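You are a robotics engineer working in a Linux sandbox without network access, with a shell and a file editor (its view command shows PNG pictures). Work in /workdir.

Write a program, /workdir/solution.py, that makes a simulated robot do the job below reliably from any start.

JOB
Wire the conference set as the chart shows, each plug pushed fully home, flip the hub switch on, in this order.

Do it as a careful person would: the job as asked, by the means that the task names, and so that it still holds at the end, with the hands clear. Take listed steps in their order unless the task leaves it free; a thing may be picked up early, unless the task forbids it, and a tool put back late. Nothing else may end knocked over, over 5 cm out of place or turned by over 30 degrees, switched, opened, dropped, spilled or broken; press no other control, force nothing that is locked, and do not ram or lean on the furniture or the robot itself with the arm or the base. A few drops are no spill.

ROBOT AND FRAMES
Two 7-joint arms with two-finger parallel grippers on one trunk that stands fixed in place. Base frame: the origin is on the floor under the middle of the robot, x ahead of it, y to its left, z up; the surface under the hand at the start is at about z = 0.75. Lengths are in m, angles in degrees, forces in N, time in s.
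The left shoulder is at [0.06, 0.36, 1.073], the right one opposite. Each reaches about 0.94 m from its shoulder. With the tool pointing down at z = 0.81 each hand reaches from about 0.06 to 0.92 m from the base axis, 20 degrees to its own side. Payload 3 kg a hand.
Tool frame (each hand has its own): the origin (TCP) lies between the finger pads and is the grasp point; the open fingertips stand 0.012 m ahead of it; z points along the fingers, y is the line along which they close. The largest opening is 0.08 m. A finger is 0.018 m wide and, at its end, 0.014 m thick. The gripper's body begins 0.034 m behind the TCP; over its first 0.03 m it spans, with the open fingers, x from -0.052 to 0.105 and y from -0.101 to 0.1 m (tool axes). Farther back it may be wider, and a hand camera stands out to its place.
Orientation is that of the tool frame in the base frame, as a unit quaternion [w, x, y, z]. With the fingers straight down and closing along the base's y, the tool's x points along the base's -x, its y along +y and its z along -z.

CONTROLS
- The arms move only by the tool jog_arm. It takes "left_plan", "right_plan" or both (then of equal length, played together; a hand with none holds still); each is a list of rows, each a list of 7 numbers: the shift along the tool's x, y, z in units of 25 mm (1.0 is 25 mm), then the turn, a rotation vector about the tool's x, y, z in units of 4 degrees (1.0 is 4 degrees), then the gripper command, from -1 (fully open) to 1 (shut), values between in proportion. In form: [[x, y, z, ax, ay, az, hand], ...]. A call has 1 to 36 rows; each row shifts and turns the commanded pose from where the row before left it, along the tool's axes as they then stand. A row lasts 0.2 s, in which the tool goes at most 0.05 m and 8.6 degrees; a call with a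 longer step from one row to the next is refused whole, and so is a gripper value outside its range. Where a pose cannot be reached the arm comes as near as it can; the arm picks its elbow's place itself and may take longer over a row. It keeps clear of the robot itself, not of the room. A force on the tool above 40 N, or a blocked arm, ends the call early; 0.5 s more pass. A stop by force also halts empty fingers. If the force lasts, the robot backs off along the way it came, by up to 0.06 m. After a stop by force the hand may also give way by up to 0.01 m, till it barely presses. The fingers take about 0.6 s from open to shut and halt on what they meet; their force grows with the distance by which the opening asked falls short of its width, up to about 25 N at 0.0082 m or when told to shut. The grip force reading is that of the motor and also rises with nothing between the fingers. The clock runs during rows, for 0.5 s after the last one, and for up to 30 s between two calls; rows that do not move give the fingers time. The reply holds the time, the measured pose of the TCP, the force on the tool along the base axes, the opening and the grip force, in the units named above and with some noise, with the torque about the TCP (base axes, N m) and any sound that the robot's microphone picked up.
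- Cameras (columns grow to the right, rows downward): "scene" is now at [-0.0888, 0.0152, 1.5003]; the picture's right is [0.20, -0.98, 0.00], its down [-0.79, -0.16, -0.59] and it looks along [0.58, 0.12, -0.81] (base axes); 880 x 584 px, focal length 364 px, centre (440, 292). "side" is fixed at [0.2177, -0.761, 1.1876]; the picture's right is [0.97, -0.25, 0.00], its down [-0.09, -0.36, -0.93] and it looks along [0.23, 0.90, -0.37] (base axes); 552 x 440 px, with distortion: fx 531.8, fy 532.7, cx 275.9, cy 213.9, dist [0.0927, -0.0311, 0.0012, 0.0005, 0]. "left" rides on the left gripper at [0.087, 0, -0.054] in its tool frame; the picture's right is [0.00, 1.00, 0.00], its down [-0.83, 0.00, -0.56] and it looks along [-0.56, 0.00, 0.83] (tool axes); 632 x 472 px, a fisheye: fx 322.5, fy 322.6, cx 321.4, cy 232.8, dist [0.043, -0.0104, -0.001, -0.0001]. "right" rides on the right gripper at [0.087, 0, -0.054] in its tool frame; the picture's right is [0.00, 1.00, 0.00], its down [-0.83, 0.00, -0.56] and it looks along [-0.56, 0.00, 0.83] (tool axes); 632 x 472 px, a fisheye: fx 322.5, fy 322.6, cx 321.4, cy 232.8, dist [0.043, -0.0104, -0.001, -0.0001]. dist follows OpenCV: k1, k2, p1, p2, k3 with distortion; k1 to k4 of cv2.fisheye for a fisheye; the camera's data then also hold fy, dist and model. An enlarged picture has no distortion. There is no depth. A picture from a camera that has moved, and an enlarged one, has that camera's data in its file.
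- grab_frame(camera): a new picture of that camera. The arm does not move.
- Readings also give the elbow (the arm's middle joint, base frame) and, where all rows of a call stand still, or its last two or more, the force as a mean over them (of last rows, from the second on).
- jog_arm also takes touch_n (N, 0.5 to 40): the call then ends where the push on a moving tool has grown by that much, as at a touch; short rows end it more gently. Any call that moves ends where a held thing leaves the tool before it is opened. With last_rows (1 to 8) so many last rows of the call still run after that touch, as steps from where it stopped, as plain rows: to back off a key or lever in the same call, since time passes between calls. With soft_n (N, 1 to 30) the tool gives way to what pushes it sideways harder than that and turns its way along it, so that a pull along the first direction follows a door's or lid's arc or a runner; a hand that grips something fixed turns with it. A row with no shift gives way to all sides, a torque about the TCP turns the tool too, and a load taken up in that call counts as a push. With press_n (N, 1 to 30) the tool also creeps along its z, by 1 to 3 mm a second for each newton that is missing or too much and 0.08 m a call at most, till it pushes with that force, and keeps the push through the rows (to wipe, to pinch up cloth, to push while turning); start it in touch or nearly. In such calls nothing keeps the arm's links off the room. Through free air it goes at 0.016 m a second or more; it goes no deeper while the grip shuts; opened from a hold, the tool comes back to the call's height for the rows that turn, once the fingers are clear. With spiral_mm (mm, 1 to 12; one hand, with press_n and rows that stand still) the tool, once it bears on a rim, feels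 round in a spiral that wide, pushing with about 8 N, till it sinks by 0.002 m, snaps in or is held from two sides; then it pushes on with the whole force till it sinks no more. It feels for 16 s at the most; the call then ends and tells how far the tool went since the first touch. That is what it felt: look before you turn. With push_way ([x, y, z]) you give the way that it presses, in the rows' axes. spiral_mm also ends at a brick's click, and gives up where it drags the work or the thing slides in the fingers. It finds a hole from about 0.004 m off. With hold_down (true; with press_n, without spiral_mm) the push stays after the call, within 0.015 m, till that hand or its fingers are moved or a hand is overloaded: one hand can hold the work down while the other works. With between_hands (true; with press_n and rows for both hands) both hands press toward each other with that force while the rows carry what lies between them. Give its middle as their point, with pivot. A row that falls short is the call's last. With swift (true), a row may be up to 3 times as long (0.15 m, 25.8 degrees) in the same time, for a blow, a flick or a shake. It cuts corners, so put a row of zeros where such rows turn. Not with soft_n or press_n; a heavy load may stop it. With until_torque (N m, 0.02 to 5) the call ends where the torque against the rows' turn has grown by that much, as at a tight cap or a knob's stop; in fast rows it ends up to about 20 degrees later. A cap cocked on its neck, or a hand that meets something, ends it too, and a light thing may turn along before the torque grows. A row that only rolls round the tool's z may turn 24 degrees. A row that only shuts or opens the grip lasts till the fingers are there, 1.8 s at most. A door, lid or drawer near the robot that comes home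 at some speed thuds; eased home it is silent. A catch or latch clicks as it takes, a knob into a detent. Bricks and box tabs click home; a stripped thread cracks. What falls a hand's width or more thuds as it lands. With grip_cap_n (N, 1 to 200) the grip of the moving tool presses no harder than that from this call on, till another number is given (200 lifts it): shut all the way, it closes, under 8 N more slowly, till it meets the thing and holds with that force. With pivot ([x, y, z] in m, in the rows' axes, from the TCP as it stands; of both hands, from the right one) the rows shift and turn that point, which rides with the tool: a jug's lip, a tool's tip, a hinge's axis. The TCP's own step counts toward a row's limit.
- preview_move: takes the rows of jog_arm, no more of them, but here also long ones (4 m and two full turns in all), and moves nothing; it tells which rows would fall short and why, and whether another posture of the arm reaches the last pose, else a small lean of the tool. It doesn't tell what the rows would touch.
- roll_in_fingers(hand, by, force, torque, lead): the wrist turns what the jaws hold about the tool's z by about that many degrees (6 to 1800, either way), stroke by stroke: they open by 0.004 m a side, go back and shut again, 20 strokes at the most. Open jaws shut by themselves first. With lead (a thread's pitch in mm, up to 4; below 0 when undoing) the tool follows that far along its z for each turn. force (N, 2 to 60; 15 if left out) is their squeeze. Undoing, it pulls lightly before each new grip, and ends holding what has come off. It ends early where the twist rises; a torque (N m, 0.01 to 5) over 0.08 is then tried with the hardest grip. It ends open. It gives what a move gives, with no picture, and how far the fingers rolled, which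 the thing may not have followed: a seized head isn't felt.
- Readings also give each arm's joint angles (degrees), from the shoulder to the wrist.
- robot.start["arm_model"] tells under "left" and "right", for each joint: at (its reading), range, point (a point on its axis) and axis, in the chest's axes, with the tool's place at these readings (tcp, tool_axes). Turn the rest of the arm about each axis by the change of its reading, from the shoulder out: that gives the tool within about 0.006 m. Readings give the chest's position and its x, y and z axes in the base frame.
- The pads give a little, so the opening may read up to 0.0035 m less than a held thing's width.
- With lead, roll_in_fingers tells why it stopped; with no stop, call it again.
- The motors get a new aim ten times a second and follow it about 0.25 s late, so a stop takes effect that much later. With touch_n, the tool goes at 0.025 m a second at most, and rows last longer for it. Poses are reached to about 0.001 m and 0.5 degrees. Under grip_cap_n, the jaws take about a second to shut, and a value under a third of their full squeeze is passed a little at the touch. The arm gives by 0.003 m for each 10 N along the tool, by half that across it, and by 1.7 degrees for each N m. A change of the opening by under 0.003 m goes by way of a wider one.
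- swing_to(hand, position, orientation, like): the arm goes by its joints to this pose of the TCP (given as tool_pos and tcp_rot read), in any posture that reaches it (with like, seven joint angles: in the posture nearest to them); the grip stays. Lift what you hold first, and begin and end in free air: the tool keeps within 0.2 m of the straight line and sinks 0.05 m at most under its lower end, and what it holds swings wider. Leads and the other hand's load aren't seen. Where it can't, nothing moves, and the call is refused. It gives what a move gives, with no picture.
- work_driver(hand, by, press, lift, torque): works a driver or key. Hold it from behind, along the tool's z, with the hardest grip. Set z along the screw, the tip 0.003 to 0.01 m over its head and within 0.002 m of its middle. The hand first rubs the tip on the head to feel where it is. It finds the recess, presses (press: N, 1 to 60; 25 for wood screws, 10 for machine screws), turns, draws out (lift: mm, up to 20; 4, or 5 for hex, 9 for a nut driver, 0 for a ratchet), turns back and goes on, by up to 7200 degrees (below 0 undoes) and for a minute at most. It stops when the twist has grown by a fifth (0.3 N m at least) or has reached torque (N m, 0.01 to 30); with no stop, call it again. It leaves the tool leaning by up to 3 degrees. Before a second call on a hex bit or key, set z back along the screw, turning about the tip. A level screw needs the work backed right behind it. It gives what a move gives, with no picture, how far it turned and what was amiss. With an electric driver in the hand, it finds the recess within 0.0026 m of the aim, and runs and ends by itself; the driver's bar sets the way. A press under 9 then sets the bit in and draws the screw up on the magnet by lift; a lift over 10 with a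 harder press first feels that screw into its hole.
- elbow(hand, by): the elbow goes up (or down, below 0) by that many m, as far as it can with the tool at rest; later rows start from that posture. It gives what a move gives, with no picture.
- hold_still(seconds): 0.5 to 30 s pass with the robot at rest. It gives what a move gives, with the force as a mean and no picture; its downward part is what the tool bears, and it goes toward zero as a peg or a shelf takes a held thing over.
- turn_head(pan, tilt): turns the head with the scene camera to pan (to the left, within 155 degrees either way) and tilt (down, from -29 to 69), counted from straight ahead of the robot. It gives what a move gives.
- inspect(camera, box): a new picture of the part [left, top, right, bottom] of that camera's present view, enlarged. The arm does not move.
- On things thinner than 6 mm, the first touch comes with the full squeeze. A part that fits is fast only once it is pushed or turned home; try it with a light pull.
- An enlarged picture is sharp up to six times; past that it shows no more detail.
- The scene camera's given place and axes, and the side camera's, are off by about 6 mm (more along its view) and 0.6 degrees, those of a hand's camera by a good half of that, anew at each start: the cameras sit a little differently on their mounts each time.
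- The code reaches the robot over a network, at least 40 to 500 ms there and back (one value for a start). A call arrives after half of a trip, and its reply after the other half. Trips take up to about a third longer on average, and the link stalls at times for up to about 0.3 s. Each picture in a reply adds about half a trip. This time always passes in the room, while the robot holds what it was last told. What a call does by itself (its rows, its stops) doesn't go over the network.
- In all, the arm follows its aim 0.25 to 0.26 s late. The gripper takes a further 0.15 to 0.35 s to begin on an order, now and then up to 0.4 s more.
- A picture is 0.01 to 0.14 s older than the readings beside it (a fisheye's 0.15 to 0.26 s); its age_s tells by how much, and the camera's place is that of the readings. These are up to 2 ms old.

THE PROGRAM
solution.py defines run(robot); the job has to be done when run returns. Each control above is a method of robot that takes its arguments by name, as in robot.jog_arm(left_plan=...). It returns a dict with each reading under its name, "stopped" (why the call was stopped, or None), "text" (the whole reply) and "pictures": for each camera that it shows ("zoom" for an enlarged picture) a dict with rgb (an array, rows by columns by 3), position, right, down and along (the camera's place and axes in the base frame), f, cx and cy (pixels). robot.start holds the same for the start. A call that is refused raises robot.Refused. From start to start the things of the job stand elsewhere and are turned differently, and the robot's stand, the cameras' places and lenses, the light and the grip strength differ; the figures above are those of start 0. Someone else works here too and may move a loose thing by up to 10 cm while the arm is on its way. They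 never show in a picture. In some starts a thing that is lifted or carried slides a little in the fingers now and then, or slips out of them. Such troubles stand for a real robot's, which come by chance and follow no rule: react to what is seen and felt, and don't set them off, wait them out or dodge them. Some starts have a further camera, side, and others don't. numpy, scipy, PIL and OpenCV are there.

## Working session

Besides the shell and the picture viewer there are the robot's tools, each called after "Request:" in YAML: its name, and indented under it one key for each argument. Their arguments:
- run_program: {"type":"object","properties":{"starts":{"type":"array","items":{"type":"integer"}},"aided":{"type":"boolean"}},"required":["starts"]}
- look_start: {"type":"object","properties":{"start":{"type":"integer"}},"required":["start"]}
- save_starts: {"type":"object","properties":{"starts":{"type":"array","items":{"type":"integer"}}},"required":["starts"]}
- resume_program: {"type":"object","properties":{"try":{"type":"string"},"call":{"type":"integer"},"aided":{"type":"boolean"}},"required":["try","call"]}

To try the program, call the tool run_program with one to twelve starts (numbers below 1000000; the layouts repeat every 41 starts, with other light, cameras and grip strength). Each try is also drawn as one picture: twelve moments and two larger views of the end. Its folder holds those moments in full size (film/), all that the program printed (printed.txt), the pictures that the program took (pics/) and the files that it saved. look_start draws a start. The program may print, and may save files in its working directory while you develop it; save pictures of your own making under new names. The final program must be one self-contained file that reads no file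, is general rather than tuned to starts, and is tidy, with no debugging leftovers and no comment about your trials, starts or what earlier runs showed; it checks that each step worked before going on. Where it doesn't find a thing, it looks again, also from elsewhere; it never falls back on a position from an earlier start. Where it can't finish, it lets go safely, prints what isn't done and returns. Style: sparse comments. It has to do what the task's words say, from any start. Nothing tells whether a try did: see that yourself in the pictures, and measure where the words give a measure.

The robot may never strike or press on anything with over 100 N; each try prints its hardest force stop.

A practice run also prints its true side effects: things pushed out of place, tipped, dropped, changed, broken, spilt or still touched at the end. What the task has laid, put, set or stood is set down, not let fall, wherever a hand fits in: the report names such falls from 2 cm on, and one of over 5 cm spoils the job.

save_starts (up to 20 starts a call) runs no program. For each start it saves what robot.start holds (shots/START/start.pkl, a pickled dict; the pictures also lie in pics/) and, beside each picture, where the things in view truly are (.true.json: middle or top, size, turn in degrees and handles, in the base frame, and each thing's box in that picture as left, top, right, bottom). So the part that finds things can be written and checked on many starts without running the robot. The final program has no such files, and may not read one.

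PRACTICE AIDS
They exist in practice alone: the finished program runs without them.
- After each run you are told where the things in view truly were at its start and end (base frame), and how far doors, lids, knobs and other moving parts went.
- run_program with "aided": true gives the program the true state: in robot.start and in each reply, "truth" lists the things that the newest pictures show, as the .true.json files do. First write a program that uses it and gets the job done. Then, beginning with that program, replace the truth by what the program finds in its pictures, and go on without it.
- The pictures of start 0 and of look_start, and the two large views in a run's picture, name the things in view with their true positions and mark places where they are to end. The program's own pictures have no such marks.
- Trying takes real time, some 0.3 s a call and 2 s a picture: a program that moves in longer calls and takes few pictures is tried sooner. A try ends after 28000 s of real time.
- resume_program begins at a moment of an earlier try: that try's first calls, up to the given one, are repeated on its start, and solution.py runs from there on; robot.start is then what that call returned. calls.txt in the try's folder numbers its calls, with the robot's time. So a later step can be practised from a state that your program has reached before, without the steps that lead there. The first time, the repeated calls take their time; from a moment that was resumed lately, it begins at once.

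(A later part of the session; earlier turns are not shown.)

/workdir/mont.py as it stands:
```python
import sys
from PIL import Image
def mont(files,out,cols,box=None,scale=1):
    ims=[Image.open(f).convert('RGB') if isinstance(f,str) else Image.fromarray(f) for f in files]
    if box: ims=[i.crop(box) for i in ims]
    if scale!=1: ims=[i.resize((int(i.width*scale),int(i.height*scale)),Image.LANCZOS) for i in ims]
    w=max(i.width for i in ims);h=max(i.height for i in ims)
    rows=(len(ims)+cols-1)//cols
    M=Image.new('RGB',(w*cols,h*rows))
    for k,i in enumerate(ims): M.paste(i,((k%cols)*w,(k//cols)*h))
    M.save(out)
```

View /workdir/v/a.png

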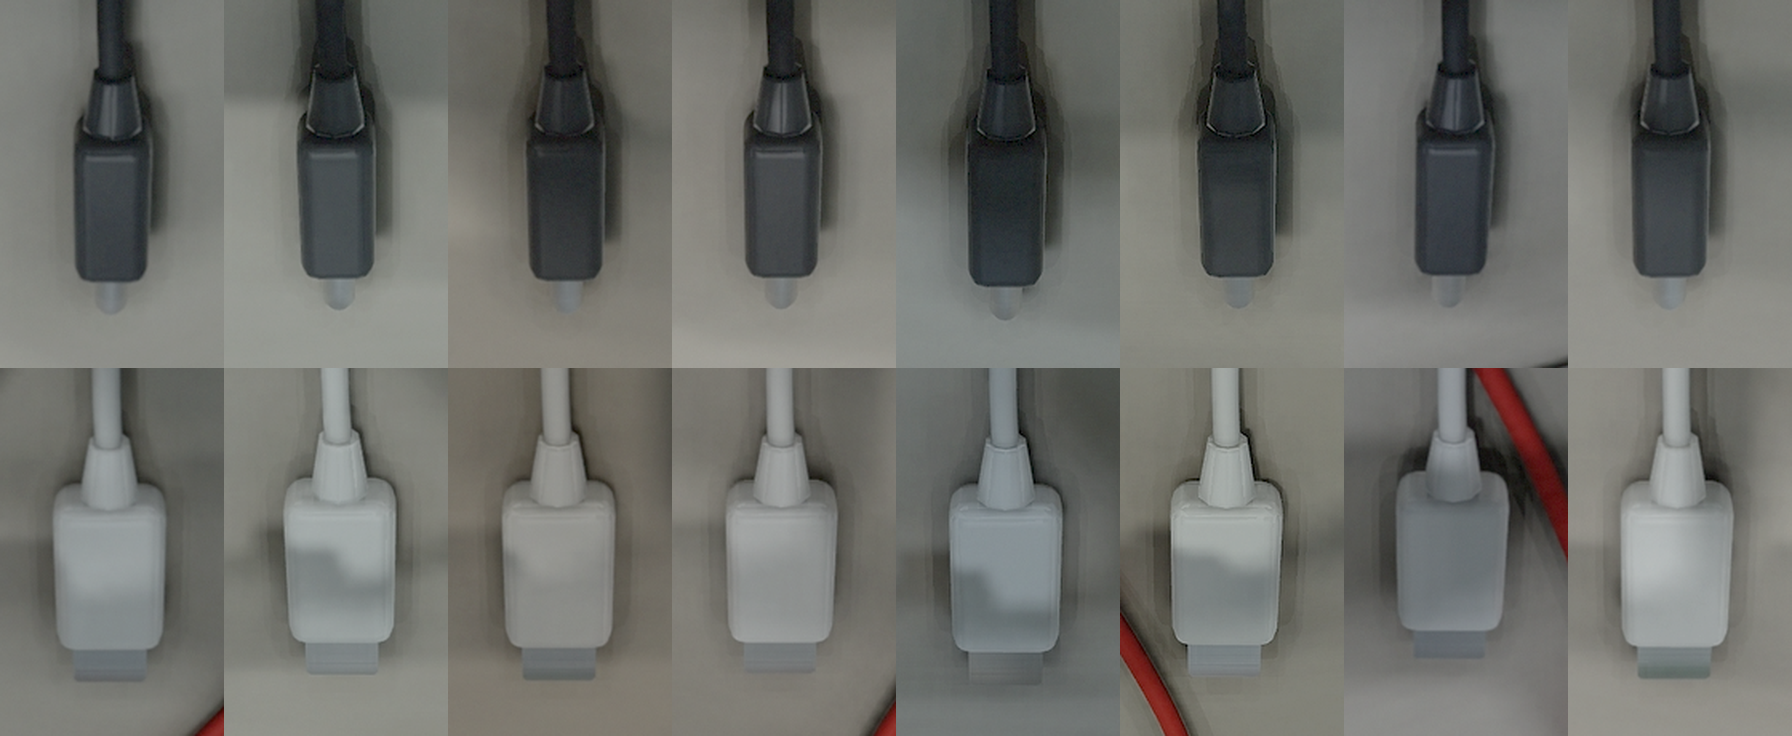

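View /workdir/v/b.png

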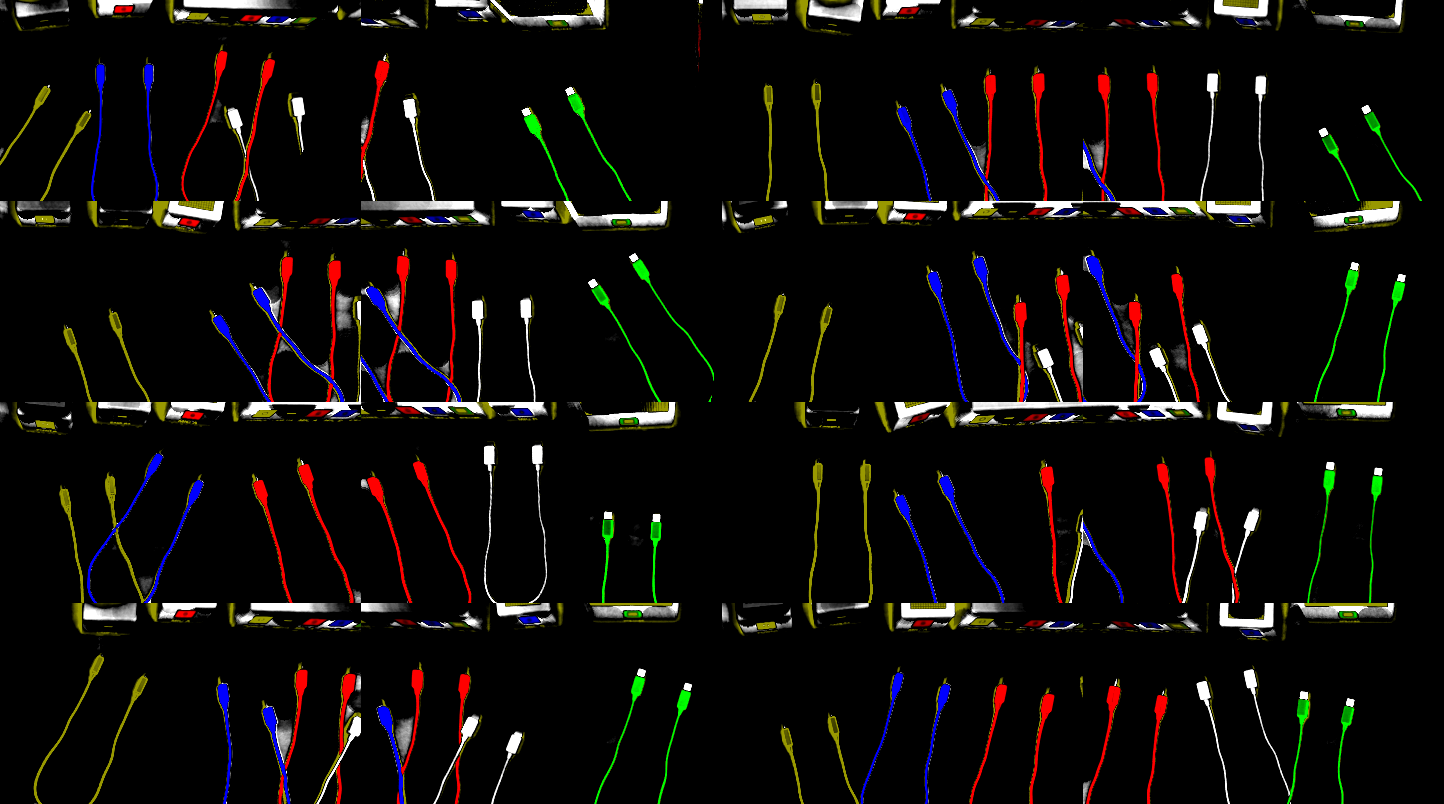

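```bash
cd /workdir && ls && ls src runs && cat dev.py
```

```text
M3.pkl
ba.py
dev.py
grid.py
mont.py
ortho.py
pics
runs
shots
solution.py
src
start0
t1.py
t2.py
t3.py
t4.py
t5.py
t6.py
v
runs:
002_start0
003_start3
004_start3
005_start3
006_start3
007_start3
007_start7
008_start15
008_start7
009_start41
009_start43
009_start46
009_start50
009_start52
009_start54
009_start56
009_start58

src:
10_base.py
20_mount.py
30_socket.py
35_block.py
40_plug.py
50_arm.py
base0.py
e1.py
e2.py
e3.py
e4.py
e5.py
rec.py
import pickle,time,glob,os,sys,json
from PIL import Image
from mont import mont
for f in sorted(glob.glob('src/[0-9]*.py')): exec(compile(open(f).read(),f,'exec'))
np.set_printoptions(precision=4,suppress=True,linewidth=200)
def rundir(n): return sorted(glob.glob('runs/%03d_*'%n))[0] if isinstance(n,int) else n
def load(n):
    d=rundir(n);D=pickle.load(open(d+'/log.pkl','rb'))
    fs=[f for f in sorted(glob.glob(d+'/pics/*.png'),key=lambda f:int(os.path.basename(f).split('_')[0])) if not os.path.basename(f).startswith('000')]
    if len(fs)!=len(D['log']): print('pics',len(fs),len(D['log']))
    for q,f in zip(D['log'],fs[-len(D['log']):]): q['file']=f;q['mounts']=D.get('mounts');q['run']=n
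    return D['log']
def rgb(q): return np.array(Image.open(q['file']).convert('RGB'))
def view(q):
    p=dict(q['pic'],rgb=rgb(q));h=q['cam']
    if h not in('left','right'): return View(p)
    R=View(p).axes@MOUNT_AXES.T;m=q['mounts'][h]
    return View(p,np.array(q['read'][h+'_tool_pos'])+R@m[0],R@m[1])
def label(im,t):
    im=np.ascontiguousarray(im);cv2.putText(im,str(t),(4,18),0,0.6,(255,255,0),2);return im
def show(Q,cols=4,scale=0.7,out='v/a.png'):
    mont([label(rgb(q),'%s %s'%(q['n'],q['tag'])) for q in Q],out,cols,scale=scale)
def shot(s): return pickle.load(open('shots/%d/start.pkl'%s,'rb'))
def start_view(S,h):
    p=S['pictures'][h];m=fit_mount(p,S[h+'_opening']) or (MOUNT_PLACE,MOUNT_AXES)
    R=View(p).axes@MOUNT_AXES.T
    return View(p,np.array(S[h+'_tool_pos'])+R@m[0],R@m[1])
def u8(im,g=1): return np.ascontiguousarray(np.clip(im*g,0,255).astype(np.uint8))
def true_plugs(T,c):
    out=[]
    for t in T or []:
        if t['name']==c+' plug':
            yaw=wrap(t['yaw']+90);k=KINDS[c]
            out.append(Sighting(np.array(t['centre'])-(k.pin-9)/2*MM*heading(yaw),yaw,t.get('tilt')))
    return out
def fake_arm(q):
    h=q['cam'];a=Arm.__new__(Arm);a.side=h;a.reply=q['read'];a.mount=q['mounts'][h];return a
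def view(q):
    p=dict(q['pic'],rgb=rgb(q))
    return fake_arm(q).view_of(p) if q['cam'] in('left','right') else View(p)
def gam(im,g=0.6): return u8(255*(np.clip(im,0,255)/255.)**g)
def shim(sh): return u8(np.stack([sh['white']+sh['red']+0.6*sh['black'],sh['white']+sh['green']+0.6*sh['black'],sh['white']+sh['blue']],-1)[::-1,::-1],255)
```

```bash
cd /workdir && cat src/10_base.py src/20_mount.py src/30_socket.py
```

```text
"""Wires the conference set lead by lead, checks every plug, then switches the hub on."""
from collections import namedtuple

import cv2
import numpy as np
from scipy import ndimage
from scipy.optimize import least_squares
from scipy.spatial.transform import Rotation

MM = 0.001
TABLE = 0.75
UP = np.array([0.0, 0.0, 1.0])
SOCKET_HEIGHT = 32 * MM
HUB_PITCH = 38 * MM

# Sizes in mm. The chart gives each lead the sockets of its own colour; slot counts leftward from the hub's middle.
Kind = namedtuple("Kind", "slot width height pin hole")
KINDS = {
    "black": Kind(2, 12, 12, 9, (3.3,)),
    "white": Kind(1, 17, 10, 9, (6.6, 2.9)),
    "red": Kind(0, 12, 12, 14, (2.3,)),
    "blue": Kind(-1, 12, 12, 14, (2.3,)),
    "green": Kind(-2, 16, 13, 13, (6.5, 4.7)),
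}
HALF_BODY = 14 * MM

# A plug (middle of its body), a socket (middle of its mouth) or the power block (middle of its top).
Sighting = namedtuple("Sighting", "point yaw score")


def heading(yaw):
    return np.array([np.cos(np.radians(yaw)), np.sin(np.radians(yaw)), 0.0])


def wrap(angle):
    return (angle + 180) % 360 - 180


def frame(yaw, pitch=0.0, roll=0.0):
    """Axes ahead, left and up of a thing; pitch raises its nose."""
    return Rotation.from_euler("ZYX", [yaw, -pitch, roll], degrees=True).as_matrix()


def tool_axes(yaw=0.0, pitch=0.0):
    """Fingers down with the camera behind them; pitch leans the fingers ahead."""
    return frame(yaw, pitch) @ np.diag([-1.0, 1.0, -1.0])


def at_height(point, z):
    return np.array([point[0], point[1], z])


def box_corners(xs, ys, zs):
    return np.array([(x, y, z) for x in xs for y in ys for z in zs], float)


class View:
    """A picture with the place and the axes (right, down, along) of its camera."""

    def __init__(self, picture, position=None, axes=None):
        self.picture = picture
        self.rgb = picture["rgb"].astype(np.float32)
        self.position = np.asarray(picture["position"] if position is None else position, float)
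        self.axes = np.column_stack([picture[k] for k in ("right", "down", "along")]) if axes is None else axes
        self.focal = np.array([picture["f"], picture.get("fy", picture["f"])])
        self.centre = np.array([picture["cx"], picture["cy"]]) - 0.5
        self.clear = np.pad(np.ones(np.array(self.rgb.shape[:2]) - 2, np.float32), 1)

    def project(self, points):
        return self.to_pixels((np.asarray(points) - self.position) @ self.axes)

    def to_pixels(self, local):
        if self.picture.get("model") == "fisheye":
            radius = np.linalg.norm(local[..., :2], axis=-1, keepdims=True) + 1e-12
            angle = np.arctan2(radius, local[..., 2:])
            bent = angle * (1 + sum(k * angle ** (2 * i + 2) for i, k in enumerate(self.picture["dist"])))
            return self.centre + self.focal * local[..., :2] * bent / radius
        return self.centre + self.focal * local[..., :2] / np.maximum(local[..., 2:], 1e-3)

    def at_pixels(self, pixels, image=None):
        grid = np.clip(pixels, -1e4, 1e4).astype(np.float32)
        return cv2.remap(self.rgb if image is None else image, grid[..., 0], grid[..., 1], cv2.INTER_LINEAR,
                         borderMode=cv2.BORDER_REPLICATE)

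    def sample(self, points, cell):
        """Colours at a grid of points that lie `cell` apart."""
        reach = np.linalg.norm(points.reshape(-1, 3).mean(0) - self.position)
        blur = 0.4 * cell * self.focal[0] / reach
        return self.at_pixels(self.project(points), cv2.GaussianBlur(self.rgb, (0, 0), blur) if blur > 0.5 else None)

    def shows(self, points):
        pixels = np.clip(self.project(points), 0, np.array(self.clear.shape[::-1]) - 1).round().astype(int)
        return self.clear[pixels[..., 1], pixels[..., 0]] > 0

    def hide(self, corners):
        outline = cv2.convexHull(np.clip(self.project(corners), -1e4, 1e4).astype(np.int32))
        cv2.fillConvexPoly(self.clear, outline, 0)

    def slide_to(self, point, z):
        """The point at height z that is seen in the same direction."""
        ray = point - self.position
        return self.position + ray * (z - self.position[2]) / ray[2]


def tones(rgb):
    """Log brightness and two colour axes, which shade leaves nearly alone."""
    total = rgb.sum(-1) + 24
    return np.stack([np.log(total), 2.5 * (rgb[..., 0] - rgb[..., 1]) / total,
                     1.5 * (2 * rgb[..., 2] - rgb[..., 0] - rgb[..., 1]) / total], -1).astype(np.float32)


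def strongest(response, offsets):
    """Place and height of the peak in each row."""
    rows = np.arange(len(response))
    best = np.clip(response.argmax(1), 1, len(offsets) - 2)
    low, mid, high = (response[rows, best + k] for k in (-1, 0, 1))
    shift = np.clip(0.5 * (high - low) / np.maximum(2 * mid - low - high, 1e-6), -1, 1)
    return offsets[best] + shift * (offsets[1] - offsets[0]), mid


def slopes(view, image, pixels, normals, span):
    """Slope of the image along each normal, within span pixels of its point."""
    offsets = np.arange(-span - 1, span + 1.01, 0.5)
    tangents = normals[:, ::-1] * [1, -1]
    lines = pixels[:, None] + offsets[:, None] * normals[:, None]
    values = np.mean([view.at_pixels(lines + k * tangents[:, None], image) for k in (-2, -1, 0, 1, 2)], axis=0)
    return 2 * ndimage.gaussian_filter1d(values, 2.0, axis=1, order=1, mode="nearest"), offsets


def pixel_normals(start, end):
    along = end - start
    return along[:, ::-1] * [1, -1] / (np.linalg.norm(along, axis=1, keepdims=True) + 1e-9)


MOUNT_PLACE = np.array([0.0866, 0.0, -0.0537])
MOUNT_AXES = np.array([[0.0, -0.827, -0.5622], [1.0, 0.0, 0.0], [0.0, -0.5622, 0.827]])
# Edges of a black finger pad, in mm in the tool frame, y from its gripping face.
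PAD_EDGES = np.array([
    [(7, 1.0, 10.6), (7, 8.5, 10.8)],
    [(8.8, 9.12, 7.0), (8.8, 9.06, -4.8)],
    [(7.5, 7.9, -5.7), (-7.8, 7.95, -5.6)],
    [(-8.8, 7.0, -5.6), (-8.8, 0.9, -5.4)],
]) * MM


def fit_mount(picture, opening):
    """Place and axes of a hand camera in its tool frame, from where it sees the finger pads."""
    view = View(picture)
    grey = np.log(view.rgb.mean(2) + 12)
    steps = np.linspace(0, 1, 10)[:, None, None]
    points = (PAD_EDGES[:, 0] + steps * (PAD_EDGES[:, 1] - PAD_EDGES[:, 0])).reshape(-1, 3) + [0, opening / 2, 0]
    along = np.tile(PAD_EDGES[:, 1] - PAD_EDGES[:, 0], (len(steps), 1)) * 0.01
    points, along = np.vstack([points, points * [1, -1, 1]]), np.vstack([along, along * [-1, 1, -1]])

    def mount(x):
        return MOUNT_PLACE + MOUNT_AXES @ x[:3] * 3 * MM, MOUNT_AXES @ Rotation.from_rotvec(x[3:] * 0.004).as_matrix()

    def seen(x, where):
        place, axes = mount(x)
        return view.to_pixels((where - place) @ axes)

    normals = pixel_normals(seen(np.zeros(6), points), seen(np.zeros(6), points + along))
    span = np.arange(-10, 10.1, 0.6) * MM
    shifts = np.stack(np.meshgrid(span, span, np.arange(-18, 18.1, 1.5) * MM), -1).reshape(-1, 3)
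    pixels = seen(np.zeros(6), points - (shifts @ MOUNT_AXES.T)[:, None])
    gap = 0.006 * view.focal[0]
    smooth = cv2.GaussianBlur(grey, (0, 0), gap / 2)
    contrast = view.at_pixels(pixels + gap * normals, smooth) - view.at_pixels(pixels - gap * normals, smooth)
    x = np.r_[shifts[np.tanh(2 * contrast).mean(1).argmax()] / (3 * MM), 0, 0, 0]
    for reach in (8, 4, 3):
        pixels = seen(x, points)
        found = pixels + strongest(*slopes(view, view.rgb.mean(2), pixels, normals, reach))[0][:, None] * normals
        fit = least_squares(lambda v: np.r_[((seen(v, points) - found) * normals).sum(1), 1.5 * v], x, loss="soft_l1")
        x = fit.x
    return mount(x) if np.mean(np.abs(fit.fun[:-6]) < 1.2) > 0.8 else None



def box_distance(a, b, half_a, half_b, radius):
    da, db = np.abs(a) - half_a + radius, np.abs(b) - half_b + radius
    return np.hypot(np.maximum(da, 0), np.maximum(db, 0)) + np.minimum(np.maximum(da, db), 0) - radius


def face_parts(colour, a, b, soft):
    """Shares of plate, rim and hole at a (sideways) and b (upward), in mm from a socket's middle."""
    size = KINDS[colour].hole
    hole = np.hypot(a, b) - size[0] if len(size) == 1 else box_distance(a, b, *size, 0)
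    plate = box_distance(a, b + 1, 13.5, 11.5, 4 if colour == "green" else 2)
    return [0.5 - 0.5 * np.tanh(d / soft) for d in (plate, hole - 0.65, hole)]


def face_template(colour, cell):
    paint = {"black": (30, 30, 28), "white": (122, 122, 116), "red": (125, 25, 22), "blue": (25, 52, 125),
             "green": (25, 88, 38)}[colour]
    a, b = np.meshgrid(np.arange(-18, 18.01, cell), np.arange(15, -15.01, -cell))
    image = np.full(a.shape + (3,), 100.0)
    for share, rgb in zip(face_parts(colour, a, b, cell), (paint, (95, 95, 95), (25, 24, 22))):
        image += share[..., None] * (np.array(rgb) - image)
    return tones(image)


def scan_sockets(view, colour, point, yaws, half_width, half_height, cell=0.75):
    """Likely sockets of this colour around a point at socket height, best first."""
    template = face_template(colour, cell)
    a, b = np.meshgrid(np.arange(-half_width / MM - 18, half_width / MM + 18, cell),
                       np.arange(half_height / MM + 15, -half_height / MM - 15, -cell))
    rows, columns = (n // 2 for n in template.shape[:2])
    energy = ((template - template.mean((0, 1))) ** 2).sum()
    found = []
    for yaw in yaws:
        grid = point + (a[..., None] * heading(yaw + 90) + b[..., None] * UP) * MM
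        image = tones(view.sample(grid, cell * MM))
        gain = cv2.matchTemplate(image, template, cv2.TM_CCOEFF) / energy
        score = cv2.matchTemplate(image, template, cv2.TM_CCOEFF_NORMED) * np.clip(gain / 0.4, 0, 1)
        for i, j in zip(*np.nonzero((score > 0.45) & (score == ndimage.maximum_filter(score, 15)))):
            if view.shows(grid[i + rows, j + columns]):
                found.append(Sighting(view.slide_to(grid[i + rows, j + columns], point[2]), yaw, float(score[i, j])))
    return distinct(found, 20 * MM)


def distinct(things, gap):
    kept = []
    for thing in sorted(things, key=lambda t: -t.score):
        if all(np.linalg.norm(thing.point[:2] - other.point[:2]) > gap for other in kept):
            kept.append(thing)
    return kept


def fit_socket(view, colour, guess):
    """Refines a socket's place and heading; the score is the share of the picture that the model explains."""
    a, b = np.meshgrid(np.arange(-17, 17.01, 0.4), np.arange(-15.5, 14, 0.4))
    soft = max(0.35, 1.5 * np.linalg.norm(guess.point - view.position) / view.focal[0] / MM)
    point, yaw = guess.point, guess.yaw
    for blur in (1.2, 0.3):
        grid = point + (a[..., None] * heading(yaw + 90) + b[..., None] * UP) * MM
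        seen = ndimage.minimum_filter(view.shows(grid), 1 + 2 * int(blur / 0.3))
        if seen.mean() < 0.3:
            return guess._replace(score=0.0)
        colours = cv2.GaussianBlur(view.sample(grid, 0.4 * MM), (0, 0), blur / 0.4)[seen].astype(float)
        rays, level = grid[seen] - view.position, np.stack([np.ones_like(a), a, b], -1)[seen]

        def misfit(x):
            middle, way = point + [x[0] * MM, x[1] * MM, 0], heading(yaw + x[2])
            hits = (view.position - middle + rays * ((middle - view.position) @ way / (rays @ way))[:, None]) / MM
            parts = face_parts(colour, hits @ np.cross(UP, way), hits[:, 2], np.hypot(soft, 1.2 * blur))
            basis = np.column_stack([level, *parts, parts[0] * level[:, 1], parts[0] * level[:, 2]])
            return (colours - basis @ np.linalg.solve(basis.T @ basis + 1e-3 * np.eye(8), basis.T @ colours)).ravel()

        fit = least_squares(misfit, np.zeros(3), method="lm", x_scale=[1, 1, 3], max_nfev=40, ftol=1e-4)
        point, yaw = point + [fit.x[0] * MM, fit.x[1] * MM, 0], yaw + fit.x[2]
    plain = colours - level @ np.linalg.lstsq(level, colours, rcond=None)[0]
    return Sighting(point, yaw, 1 - (fit.fun ** 2).sum() / ((plain ** 2).sum() + 1e-6))


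def foot_heading(view, socket):
    """Heading of a device from the dark line where its front meets the table."""
    a, b = np.arange(-26, 26.1, 0.5), np.arange(-37, -26, 0.2)
    way = heading(socket.yaw)
    grid = socket.point + (a[:, None, None] * np.cross(UP, way) + b[:, None] * UP) * MM
    grey = ndimage.gaussian_filter(tones(view.sample(grid, 0.2 * MM))[..., 0], (1.5, 2), order=(0, 1), mode="nearest")
    heights, strength = strongest(-grey, b)
    tilts, levels = (g.reshape(-1, 1) for g in np.meshgrid(np.arange(-0.1, 0.1, 0.004), b))
    near = (np.abs(heights - levels - tilts * a) < 0.25) & (strength > 0.02)
    near = near[near.sum(1).argmax()]
    if near.sum() < 45:
        return socket.yaw
    line = np.polyfit(a[near], heights[near], 1)
    right, left = (view.slide_to(socket.point + (s * np.cross(UP, way) + np.polyval(line, s) * UP) * MM,
                                 socket.point[2] - SOCKET_HEIGHT) for s in (-26, 26))
    return np.degrees(np.arctan2(right[0] - left[0], left[1] - right[1]))


def find_socket(view, colour, guess, half_width=15 * MM, half_height=12 * MM):
    for rough in scan_sockets(view, colour, guess.point, guess.yaw + np.array([-12, 0, 12]), half_width, half_height)[:2]:
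        socket = fit_socket(view, colour, rough)
        if rough.score > 0.6 and socket.score > 0.8:
            return socket._replace(yaw=foot_heading(view, socket))
    return None
```

```bash
cd /workdir && cat src/35_block.py src/40_plug.py src/50_arm.py src/rec.py
```

```text
BLOCK_SIZE = np.array([88, 76, 56]) * MM


def level_grid(middle, yaw, half_length, half_width, cell):
    """Points of a level patch; rows run along the heading, columns to its left."""
    a, b = np.meshgrid(*(np.arange(-int(h / cell), int(h / cell) + 1) * cell for h in (half_length, half_width)),
                       indexing="ij")
    return middle + a[..., None] * heading(yaw) + b[..., None] * heading(yaw + 90)


def block_template(cell):
    """The power block's top: a light label with a title, the voltage and small print."""
    a, b, _ = np.moveaxis(level_grid(np.zeros(3), 0, 0.040, 0.034, cell), -1, 0) / MM
    patches = [(0, 0, 30, 27.5, 0.35), (20.5, 0, 2.2, 22, -0.35), (5.5, 12, 4, 11, -0.3), (-15.5, 1.5, 8.5, 21.5, -0.1)]
    return sum(tone * (0.5 - 0.5 * np.tanh(box_distance(a - at_a, b - at_b, half_a, half_b, 0) * MM / cell))
               for at_a, at_b, half_a, half_b, tone in patches).astype(np.float32)


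def edges(grey, blur):
    return np.tanh(np.stack([ndimage.gaussian_filter(grey, blur, order=o, mode="nearest") for o in ((1, 0), (0, 1))],
                            -1) * blur * 10)


def find_block(view, middle, reach, yaws):
    """Middle of the power block's top, its heading and how well it matches."""
    best = Sighting(middle, 0.0, -1.0)
    for cell in (2 * MM, 0.5 * MM):
        template, best = edges(block_template(cell), 2 * MM / cell), best._replace(score=-1.0)
        rows, columns = (n // 2 for n in template.shape[:2])
        for yaw in yaws:
            grid = level_grid(middle, yaw, reach + 0.04, reach + 0.034, cell)
            image = edges(tones(view.sample(grid, 3 * MM))[..., 0], 2 * MM / cell)
            gain = cv2.matchTemplate(image, template, cv2.TM_CCOEFF) / (template.var() * template.size)
            score = cv2.matchTemplate(image, template, cv2.TM_CCOEFF_NORMED) * np.clip(gain / 0.4, 0, 1)
            i, j = np.unravel_index(score.argmax(), score.shape)
            if score[i, j] > best.score:
                best = Sighting(grid[i + rows, j + columns], yaw, float(score[i, j]))
        middle, reach, yaws = best.point, 5 * MM, best.yaw + np.arange(-5, 5.1, 0.5)
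    return best


def disc(width, cell):
    return cv2.getStructuringElement(cv2.MORPH_ELLIPSE, (int(width / cell) | 1,) * 2)


def ramp(value, low, high):
    return np.clip((value - low) / (high - low), 0, 1).astype(np.float32)


def lead_shares(view, grid, cell, width):
    """How much each point of a level grid looks like a part of each lead that is less than `width` across."""
    rgb = view.sample(grid, cell)
    shown = view.shows(grid)
    light, red, blue = np.moveaxis(tones(rgb * 100 / np.median(rgb[shown if shown.any() else ~shown] + 1, axis=0)), -1, 0)
    grey = ramp(np.hypot(red, blue), 0.45, 0.25) * shown
    pale = (light + 1.5 * blue * grey).astype(np.float32)
    thin, wide = disc(7 * MM, cell), disc(width, cell)
    floor = cv2.morphologyEx(cv2.morphologyEx(pale, cv2.MORPH_CLOSE, thin), cv2.MORPH_OPEN, wide)
    ceiling = cv2.morphologyEx(cv2.morphologyEx(light, cv2.MORPH_OPEN, thin), cv2.MORPH_CLOSE, wide)
    return {"black": ramp(ceiling - light, 0.35, 0.8) * grey, "white": ramp(pale - floor, 0.12, 0.4) * grey,
            "red": ramp(red, 0.3, 0.8) * shown, "blue": ramp(blue, 0.35, 0.8) * shown,
            "green": ramp(-red - np.maximum(blue, 0), 0.25, 0.6) * shown}


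def plug_parts(colour):
    """Corners of a plug's body, its boot and the start of its cable; x is ahead, from the body's middle."""
    half = np.array([HALF_BODY / MM, KINDS[colour].width / 2, KINDS[colour].height / 2])
    body = np.vstack([box_corners(*[(-h, h) for h in half - 1.2 * (1 - axis)]) for axis in np.eye(3)])
    rings = [[(x, r * np.cos(t), r * np.sin(t)) for t in np.arange(8) * np.pi / 4]
             for x, r in ((-14, 4.5), (-23, 3.2), (-23, 2.1), (-33, 2.1))]
    return [body * MM, np.vstack(rings[:2]) * MM, np.vstack(rings[2:]) * MM]


def paint(shape, outlines):
    image = np.zeros(shape, np.uint8)
    for points in outlines:
        cv2.fillConvexPoly(image, cv2.convexHull(np.round(points * 16).astype(np.int32)), 1, shift=4)
    return image.astype(np.float32)


def plug_template(view, colour, point, yaw, cell):
    """Weights that reward a plug's outline, as this view sees it, and nothing like it close around."""
    half, ray = int(0.036 / cell), point - view.position
    parts = [part @ frame(yaw).T for part in plug_parts(colour)]
    flat = [(part - np.outer(part[:, 2], ray / ray[2]))[:, 1::-1] / cell + half for part in parts]
    inside = cv2.resize(paint((6 * half + 3,) * 2, [3 * p + 1 for p in flat]), (2 * half + 1,) * 2,
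                        interpolation=cv2.INTER_AREA)
    around = cv2.dilate(inside, disc(7 * MM, cell)) - inside
    return inside / inside.sum() - around / around.sum()


def match_plugs(view, colour, grid, cell, share):
    """Plugs of this colour on a level grid, best first."""
    body = cv2.GaussianBlur(share, (0, 0), 5 * MM / cell)
    peaks = np.argwhere((body > 0.45) & (body == ndimage.maximum_filter(body, int(0.016 / cell))))
    play = int(0.012 / cell)
    margin = int(0.036 / cell) + play
    padded = np.pad(share, margin)
    found = []
    for i, j in sorted(peaks, key=lambda p: -body[tuple(p)])[:12]:
        patch = padded[i:i + 2 * margin + 1, j:j + 2 * margin + 1]

        def match(yaw):
            score = cv2.matchTemplate(patch, plug_template(view, colour, grid[i, j], yaw, cell), cv2.TM_CCORR)
            shift = np.array(np.unravel_index(score.argmax(), score.shape)) - play
            return Sighting(grid[i, j] + np.r_[shift, 0] * cell, wrap(yaw), float(score.max()))

        rough = max(map(match, range(-180, 180, 12)), key=lambda s: s.score)
        found.append(max(map(match, range(rough.yaw - 8, rough.yaw + 9)), key=lambda s: s.score))
    return distinct(found, 18 * MM)

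class Arm:
    """One arm with its gripper and camera; keeps track of the commanded pose."""

    def __init__(self, robot, side):
        self.robot, self.side = robot, side
        self.sign = 1 if side == "left" else -1
        self.reply = robot.start
        self.aim, self.aim_axes = self.position, self.axes
        self.width = self.opening
        self.mount = MOUNT_PLACE, MOUNT_AXES
        self.table = TABLE

    @property
    def position(self):
        return np.array(self.reply[self.side + "_tool_pos"])

    @property
    def axes(self):
        return Rotation.from_quat(np.roll(self.reply[self.side + "_tcp_rot"], -1)).as_matrix()

    @property
    def force(self):
        return np.array(self.reply[self.side + "_wrist_force"])

    @property
    def opening(self):
        return self.reply[self.side + "_opening"]

    @property
    def joints(self):
        return np.array(self.reply[self.side + "_joint angles"])

    def follow(self, path, width=None, step=0.04, still=0, **options):
        """Goes through the poses (place, axes); tells whether it got to the end."""
        if width is not None:
            self.width = width
        grip = float(np.clip(1 - self.width / 0.04, -1, 1))
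        rows, place, axes = [], self.aim, self.aim_axes
        for goal, goal_axes in path:
            turn = Rotation.from_matrix(axes.T @ goal_axes).as_rotvec()
            count = int(max(1, np.ceil(np.linalg.norm(goal - place) / step), np.ceil(np.linalg.norm(turn) / 0.13)))
            for _ in range(count):
                rows.append([*(axes.T @ (goal - place) / count / 0.025).tolist(),
                             *(np.degrees(turn / count) / 4).tolist(), grip])
                axes = axes @ Rotation.from_rotvec(turn / count).as_matrix()
            place = np.array(goal, float)
        rows += [[0, 0, 0, 0, 0, 0, grip]] * still
        for first in range(0, len(rows), 36):
            self.reply = self.robot.jog_arm(**{self.side + "_plan": rows[first:first + 36]}, **options)
            if self.reply["stopped"]:
                break
        self.aim, self.aim_axes = place, axes
        if self.reply["stopped"] or "press_n" in options or "soft_n" in options:
            self.aim, self.aim_axes = self.position, self.axes
        return not self.reply["stopped"]

    def go(self, place, axes=None, **options):
        return self.follow([(np.asarray(place, float), self.aim_axes if axes is None else axes)], **options)

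    def shift(self, by, **options):
        return self.go(self.aim + by, **options)

    def set_width(self, width):
        self.follow([], width=width, still=1)

    def settle(self, place, tolerance, free=None, tries=4):
        """Trims the measured place toward the wanted one; an error along `free` doesn't count."""
        for _ in range(tries):
            error = place - self.position
            if free is not None:
                error -= free * (error @ free)
            if np.linalg.norm(error) < tolerance:
                break
            self.shift(0.75 * error)

    def view_of(self, picture):
        axes = View(picture).axes @ MOUNT_AXES.T
        view = View(picture, self.position + axes @ self.mount[0], axes @ self.mount[1])
        inner = self.opening / 2 / MM
        parts = [box_corners((-10, 10), (inner - 1, inner + 15), (-7, 11)),
                 np.vstack([box_corners((-10, 10), (inner + 7, inner + 16), [-6]),
                            box_corners((-11.5, 11.5), (inner + 14, inner + 27), (-21, -36))])]
        for part in parts + [p * [1, -1, 1] for p in parts] + [box_corners((-80, 20), (-100, 100), (-33, -50))]:
            view.hide(self.position + part @ axes.T * MM)
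        return view

    def look(self, point=None, radius=None):
        if point is None:
            return self.view_of(self.robot.grab_frame(camera=self.side)["pictures"][self.side])
        whole = View(self.robot.start["pictures"][self.side], self.position + self.axes @ self.mount[0],
                     self.axes @ self.mount[1])
        half = whole.focal[0] * np.arctan(radius / np.linalg.norm(point - whole.position))
        return self.view_of(zoom(self.robot, self.side, whole, whole.project(point) + [[-half], [half]]))

    def calibrate(self):
        mount = fit_mount(self.look(self.position, self.opening / 2 + 0.022).picture, self.opening)
        self.mount = mount or self.mount
        return mount is not None


def zoom(robot, camera, whole, pixels):
    size = np.array(whole.rgb.shape[1::-1])
    low = np.clip(pixels.min(0), 0, size - 30)
    high = np.clip(pixels.max(0), low + 30, size)
    return robot.inspect(camera=camera, box=[int(v) for v in (*low, *high)])["pictures"]["zoom"]


import pickle, time
np.set_printoptions(precision=4,suppress=True,linewidth=200)
class Rec:
    def __init__(s,robot):
        s.r=robot;s.start=robot.start;s.Refused=robot.Refused;s.last=robot.start;s.log=[];s.n=0;s.tag='';s.t0=time.time();s.moves=[]
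    def __getattr__(s,name):
        def f(**kw):
            r=getattr(s.r,name)(**kw);s.n+=1
            if 'clock' in r:
                s.last=r;s.moves.append((s.n,name,{k:v for k,v in r.items() if k not in('pictures','truth')}))
            for c,p in r.get('pictures',{}).items():
                s.log.append(dict(n=s.n,cam=kw.get('camera'),tag=s.tag,pic={k:v for k,v in p.items() if k!='rgb'},truth=r.get('truth'),read={k:v for k,v in s.last.items() if k not in('pictures','truth','text','arm_model')}))
            s.truth=r.get('truth')
            return r
        return f
    def dump(s,**kw):
        pickle.dump(dict(log=s.log,moves=s.moves,**kw),open('log.pkl','wb'));print('real',round(time.time()-s.t0))
def say(a,tag):
    r=a.reply
    extra=[l[:110] for l in r['text'].split('\n') if not l.startswith(('left_','right_','chest','head','clock','stops so','left joints','right joints'))]
    extra=[('touch' if 'as much as was asked' in l else l) for l in extra]
    print('#%d'%a.robot.n,r['clock'],a.side[0],tag,(a.position*1000).round(1),'e',((a.position-a.aim)*1000).round(1),'F',a.force,'w',a.opening,*extra)
```

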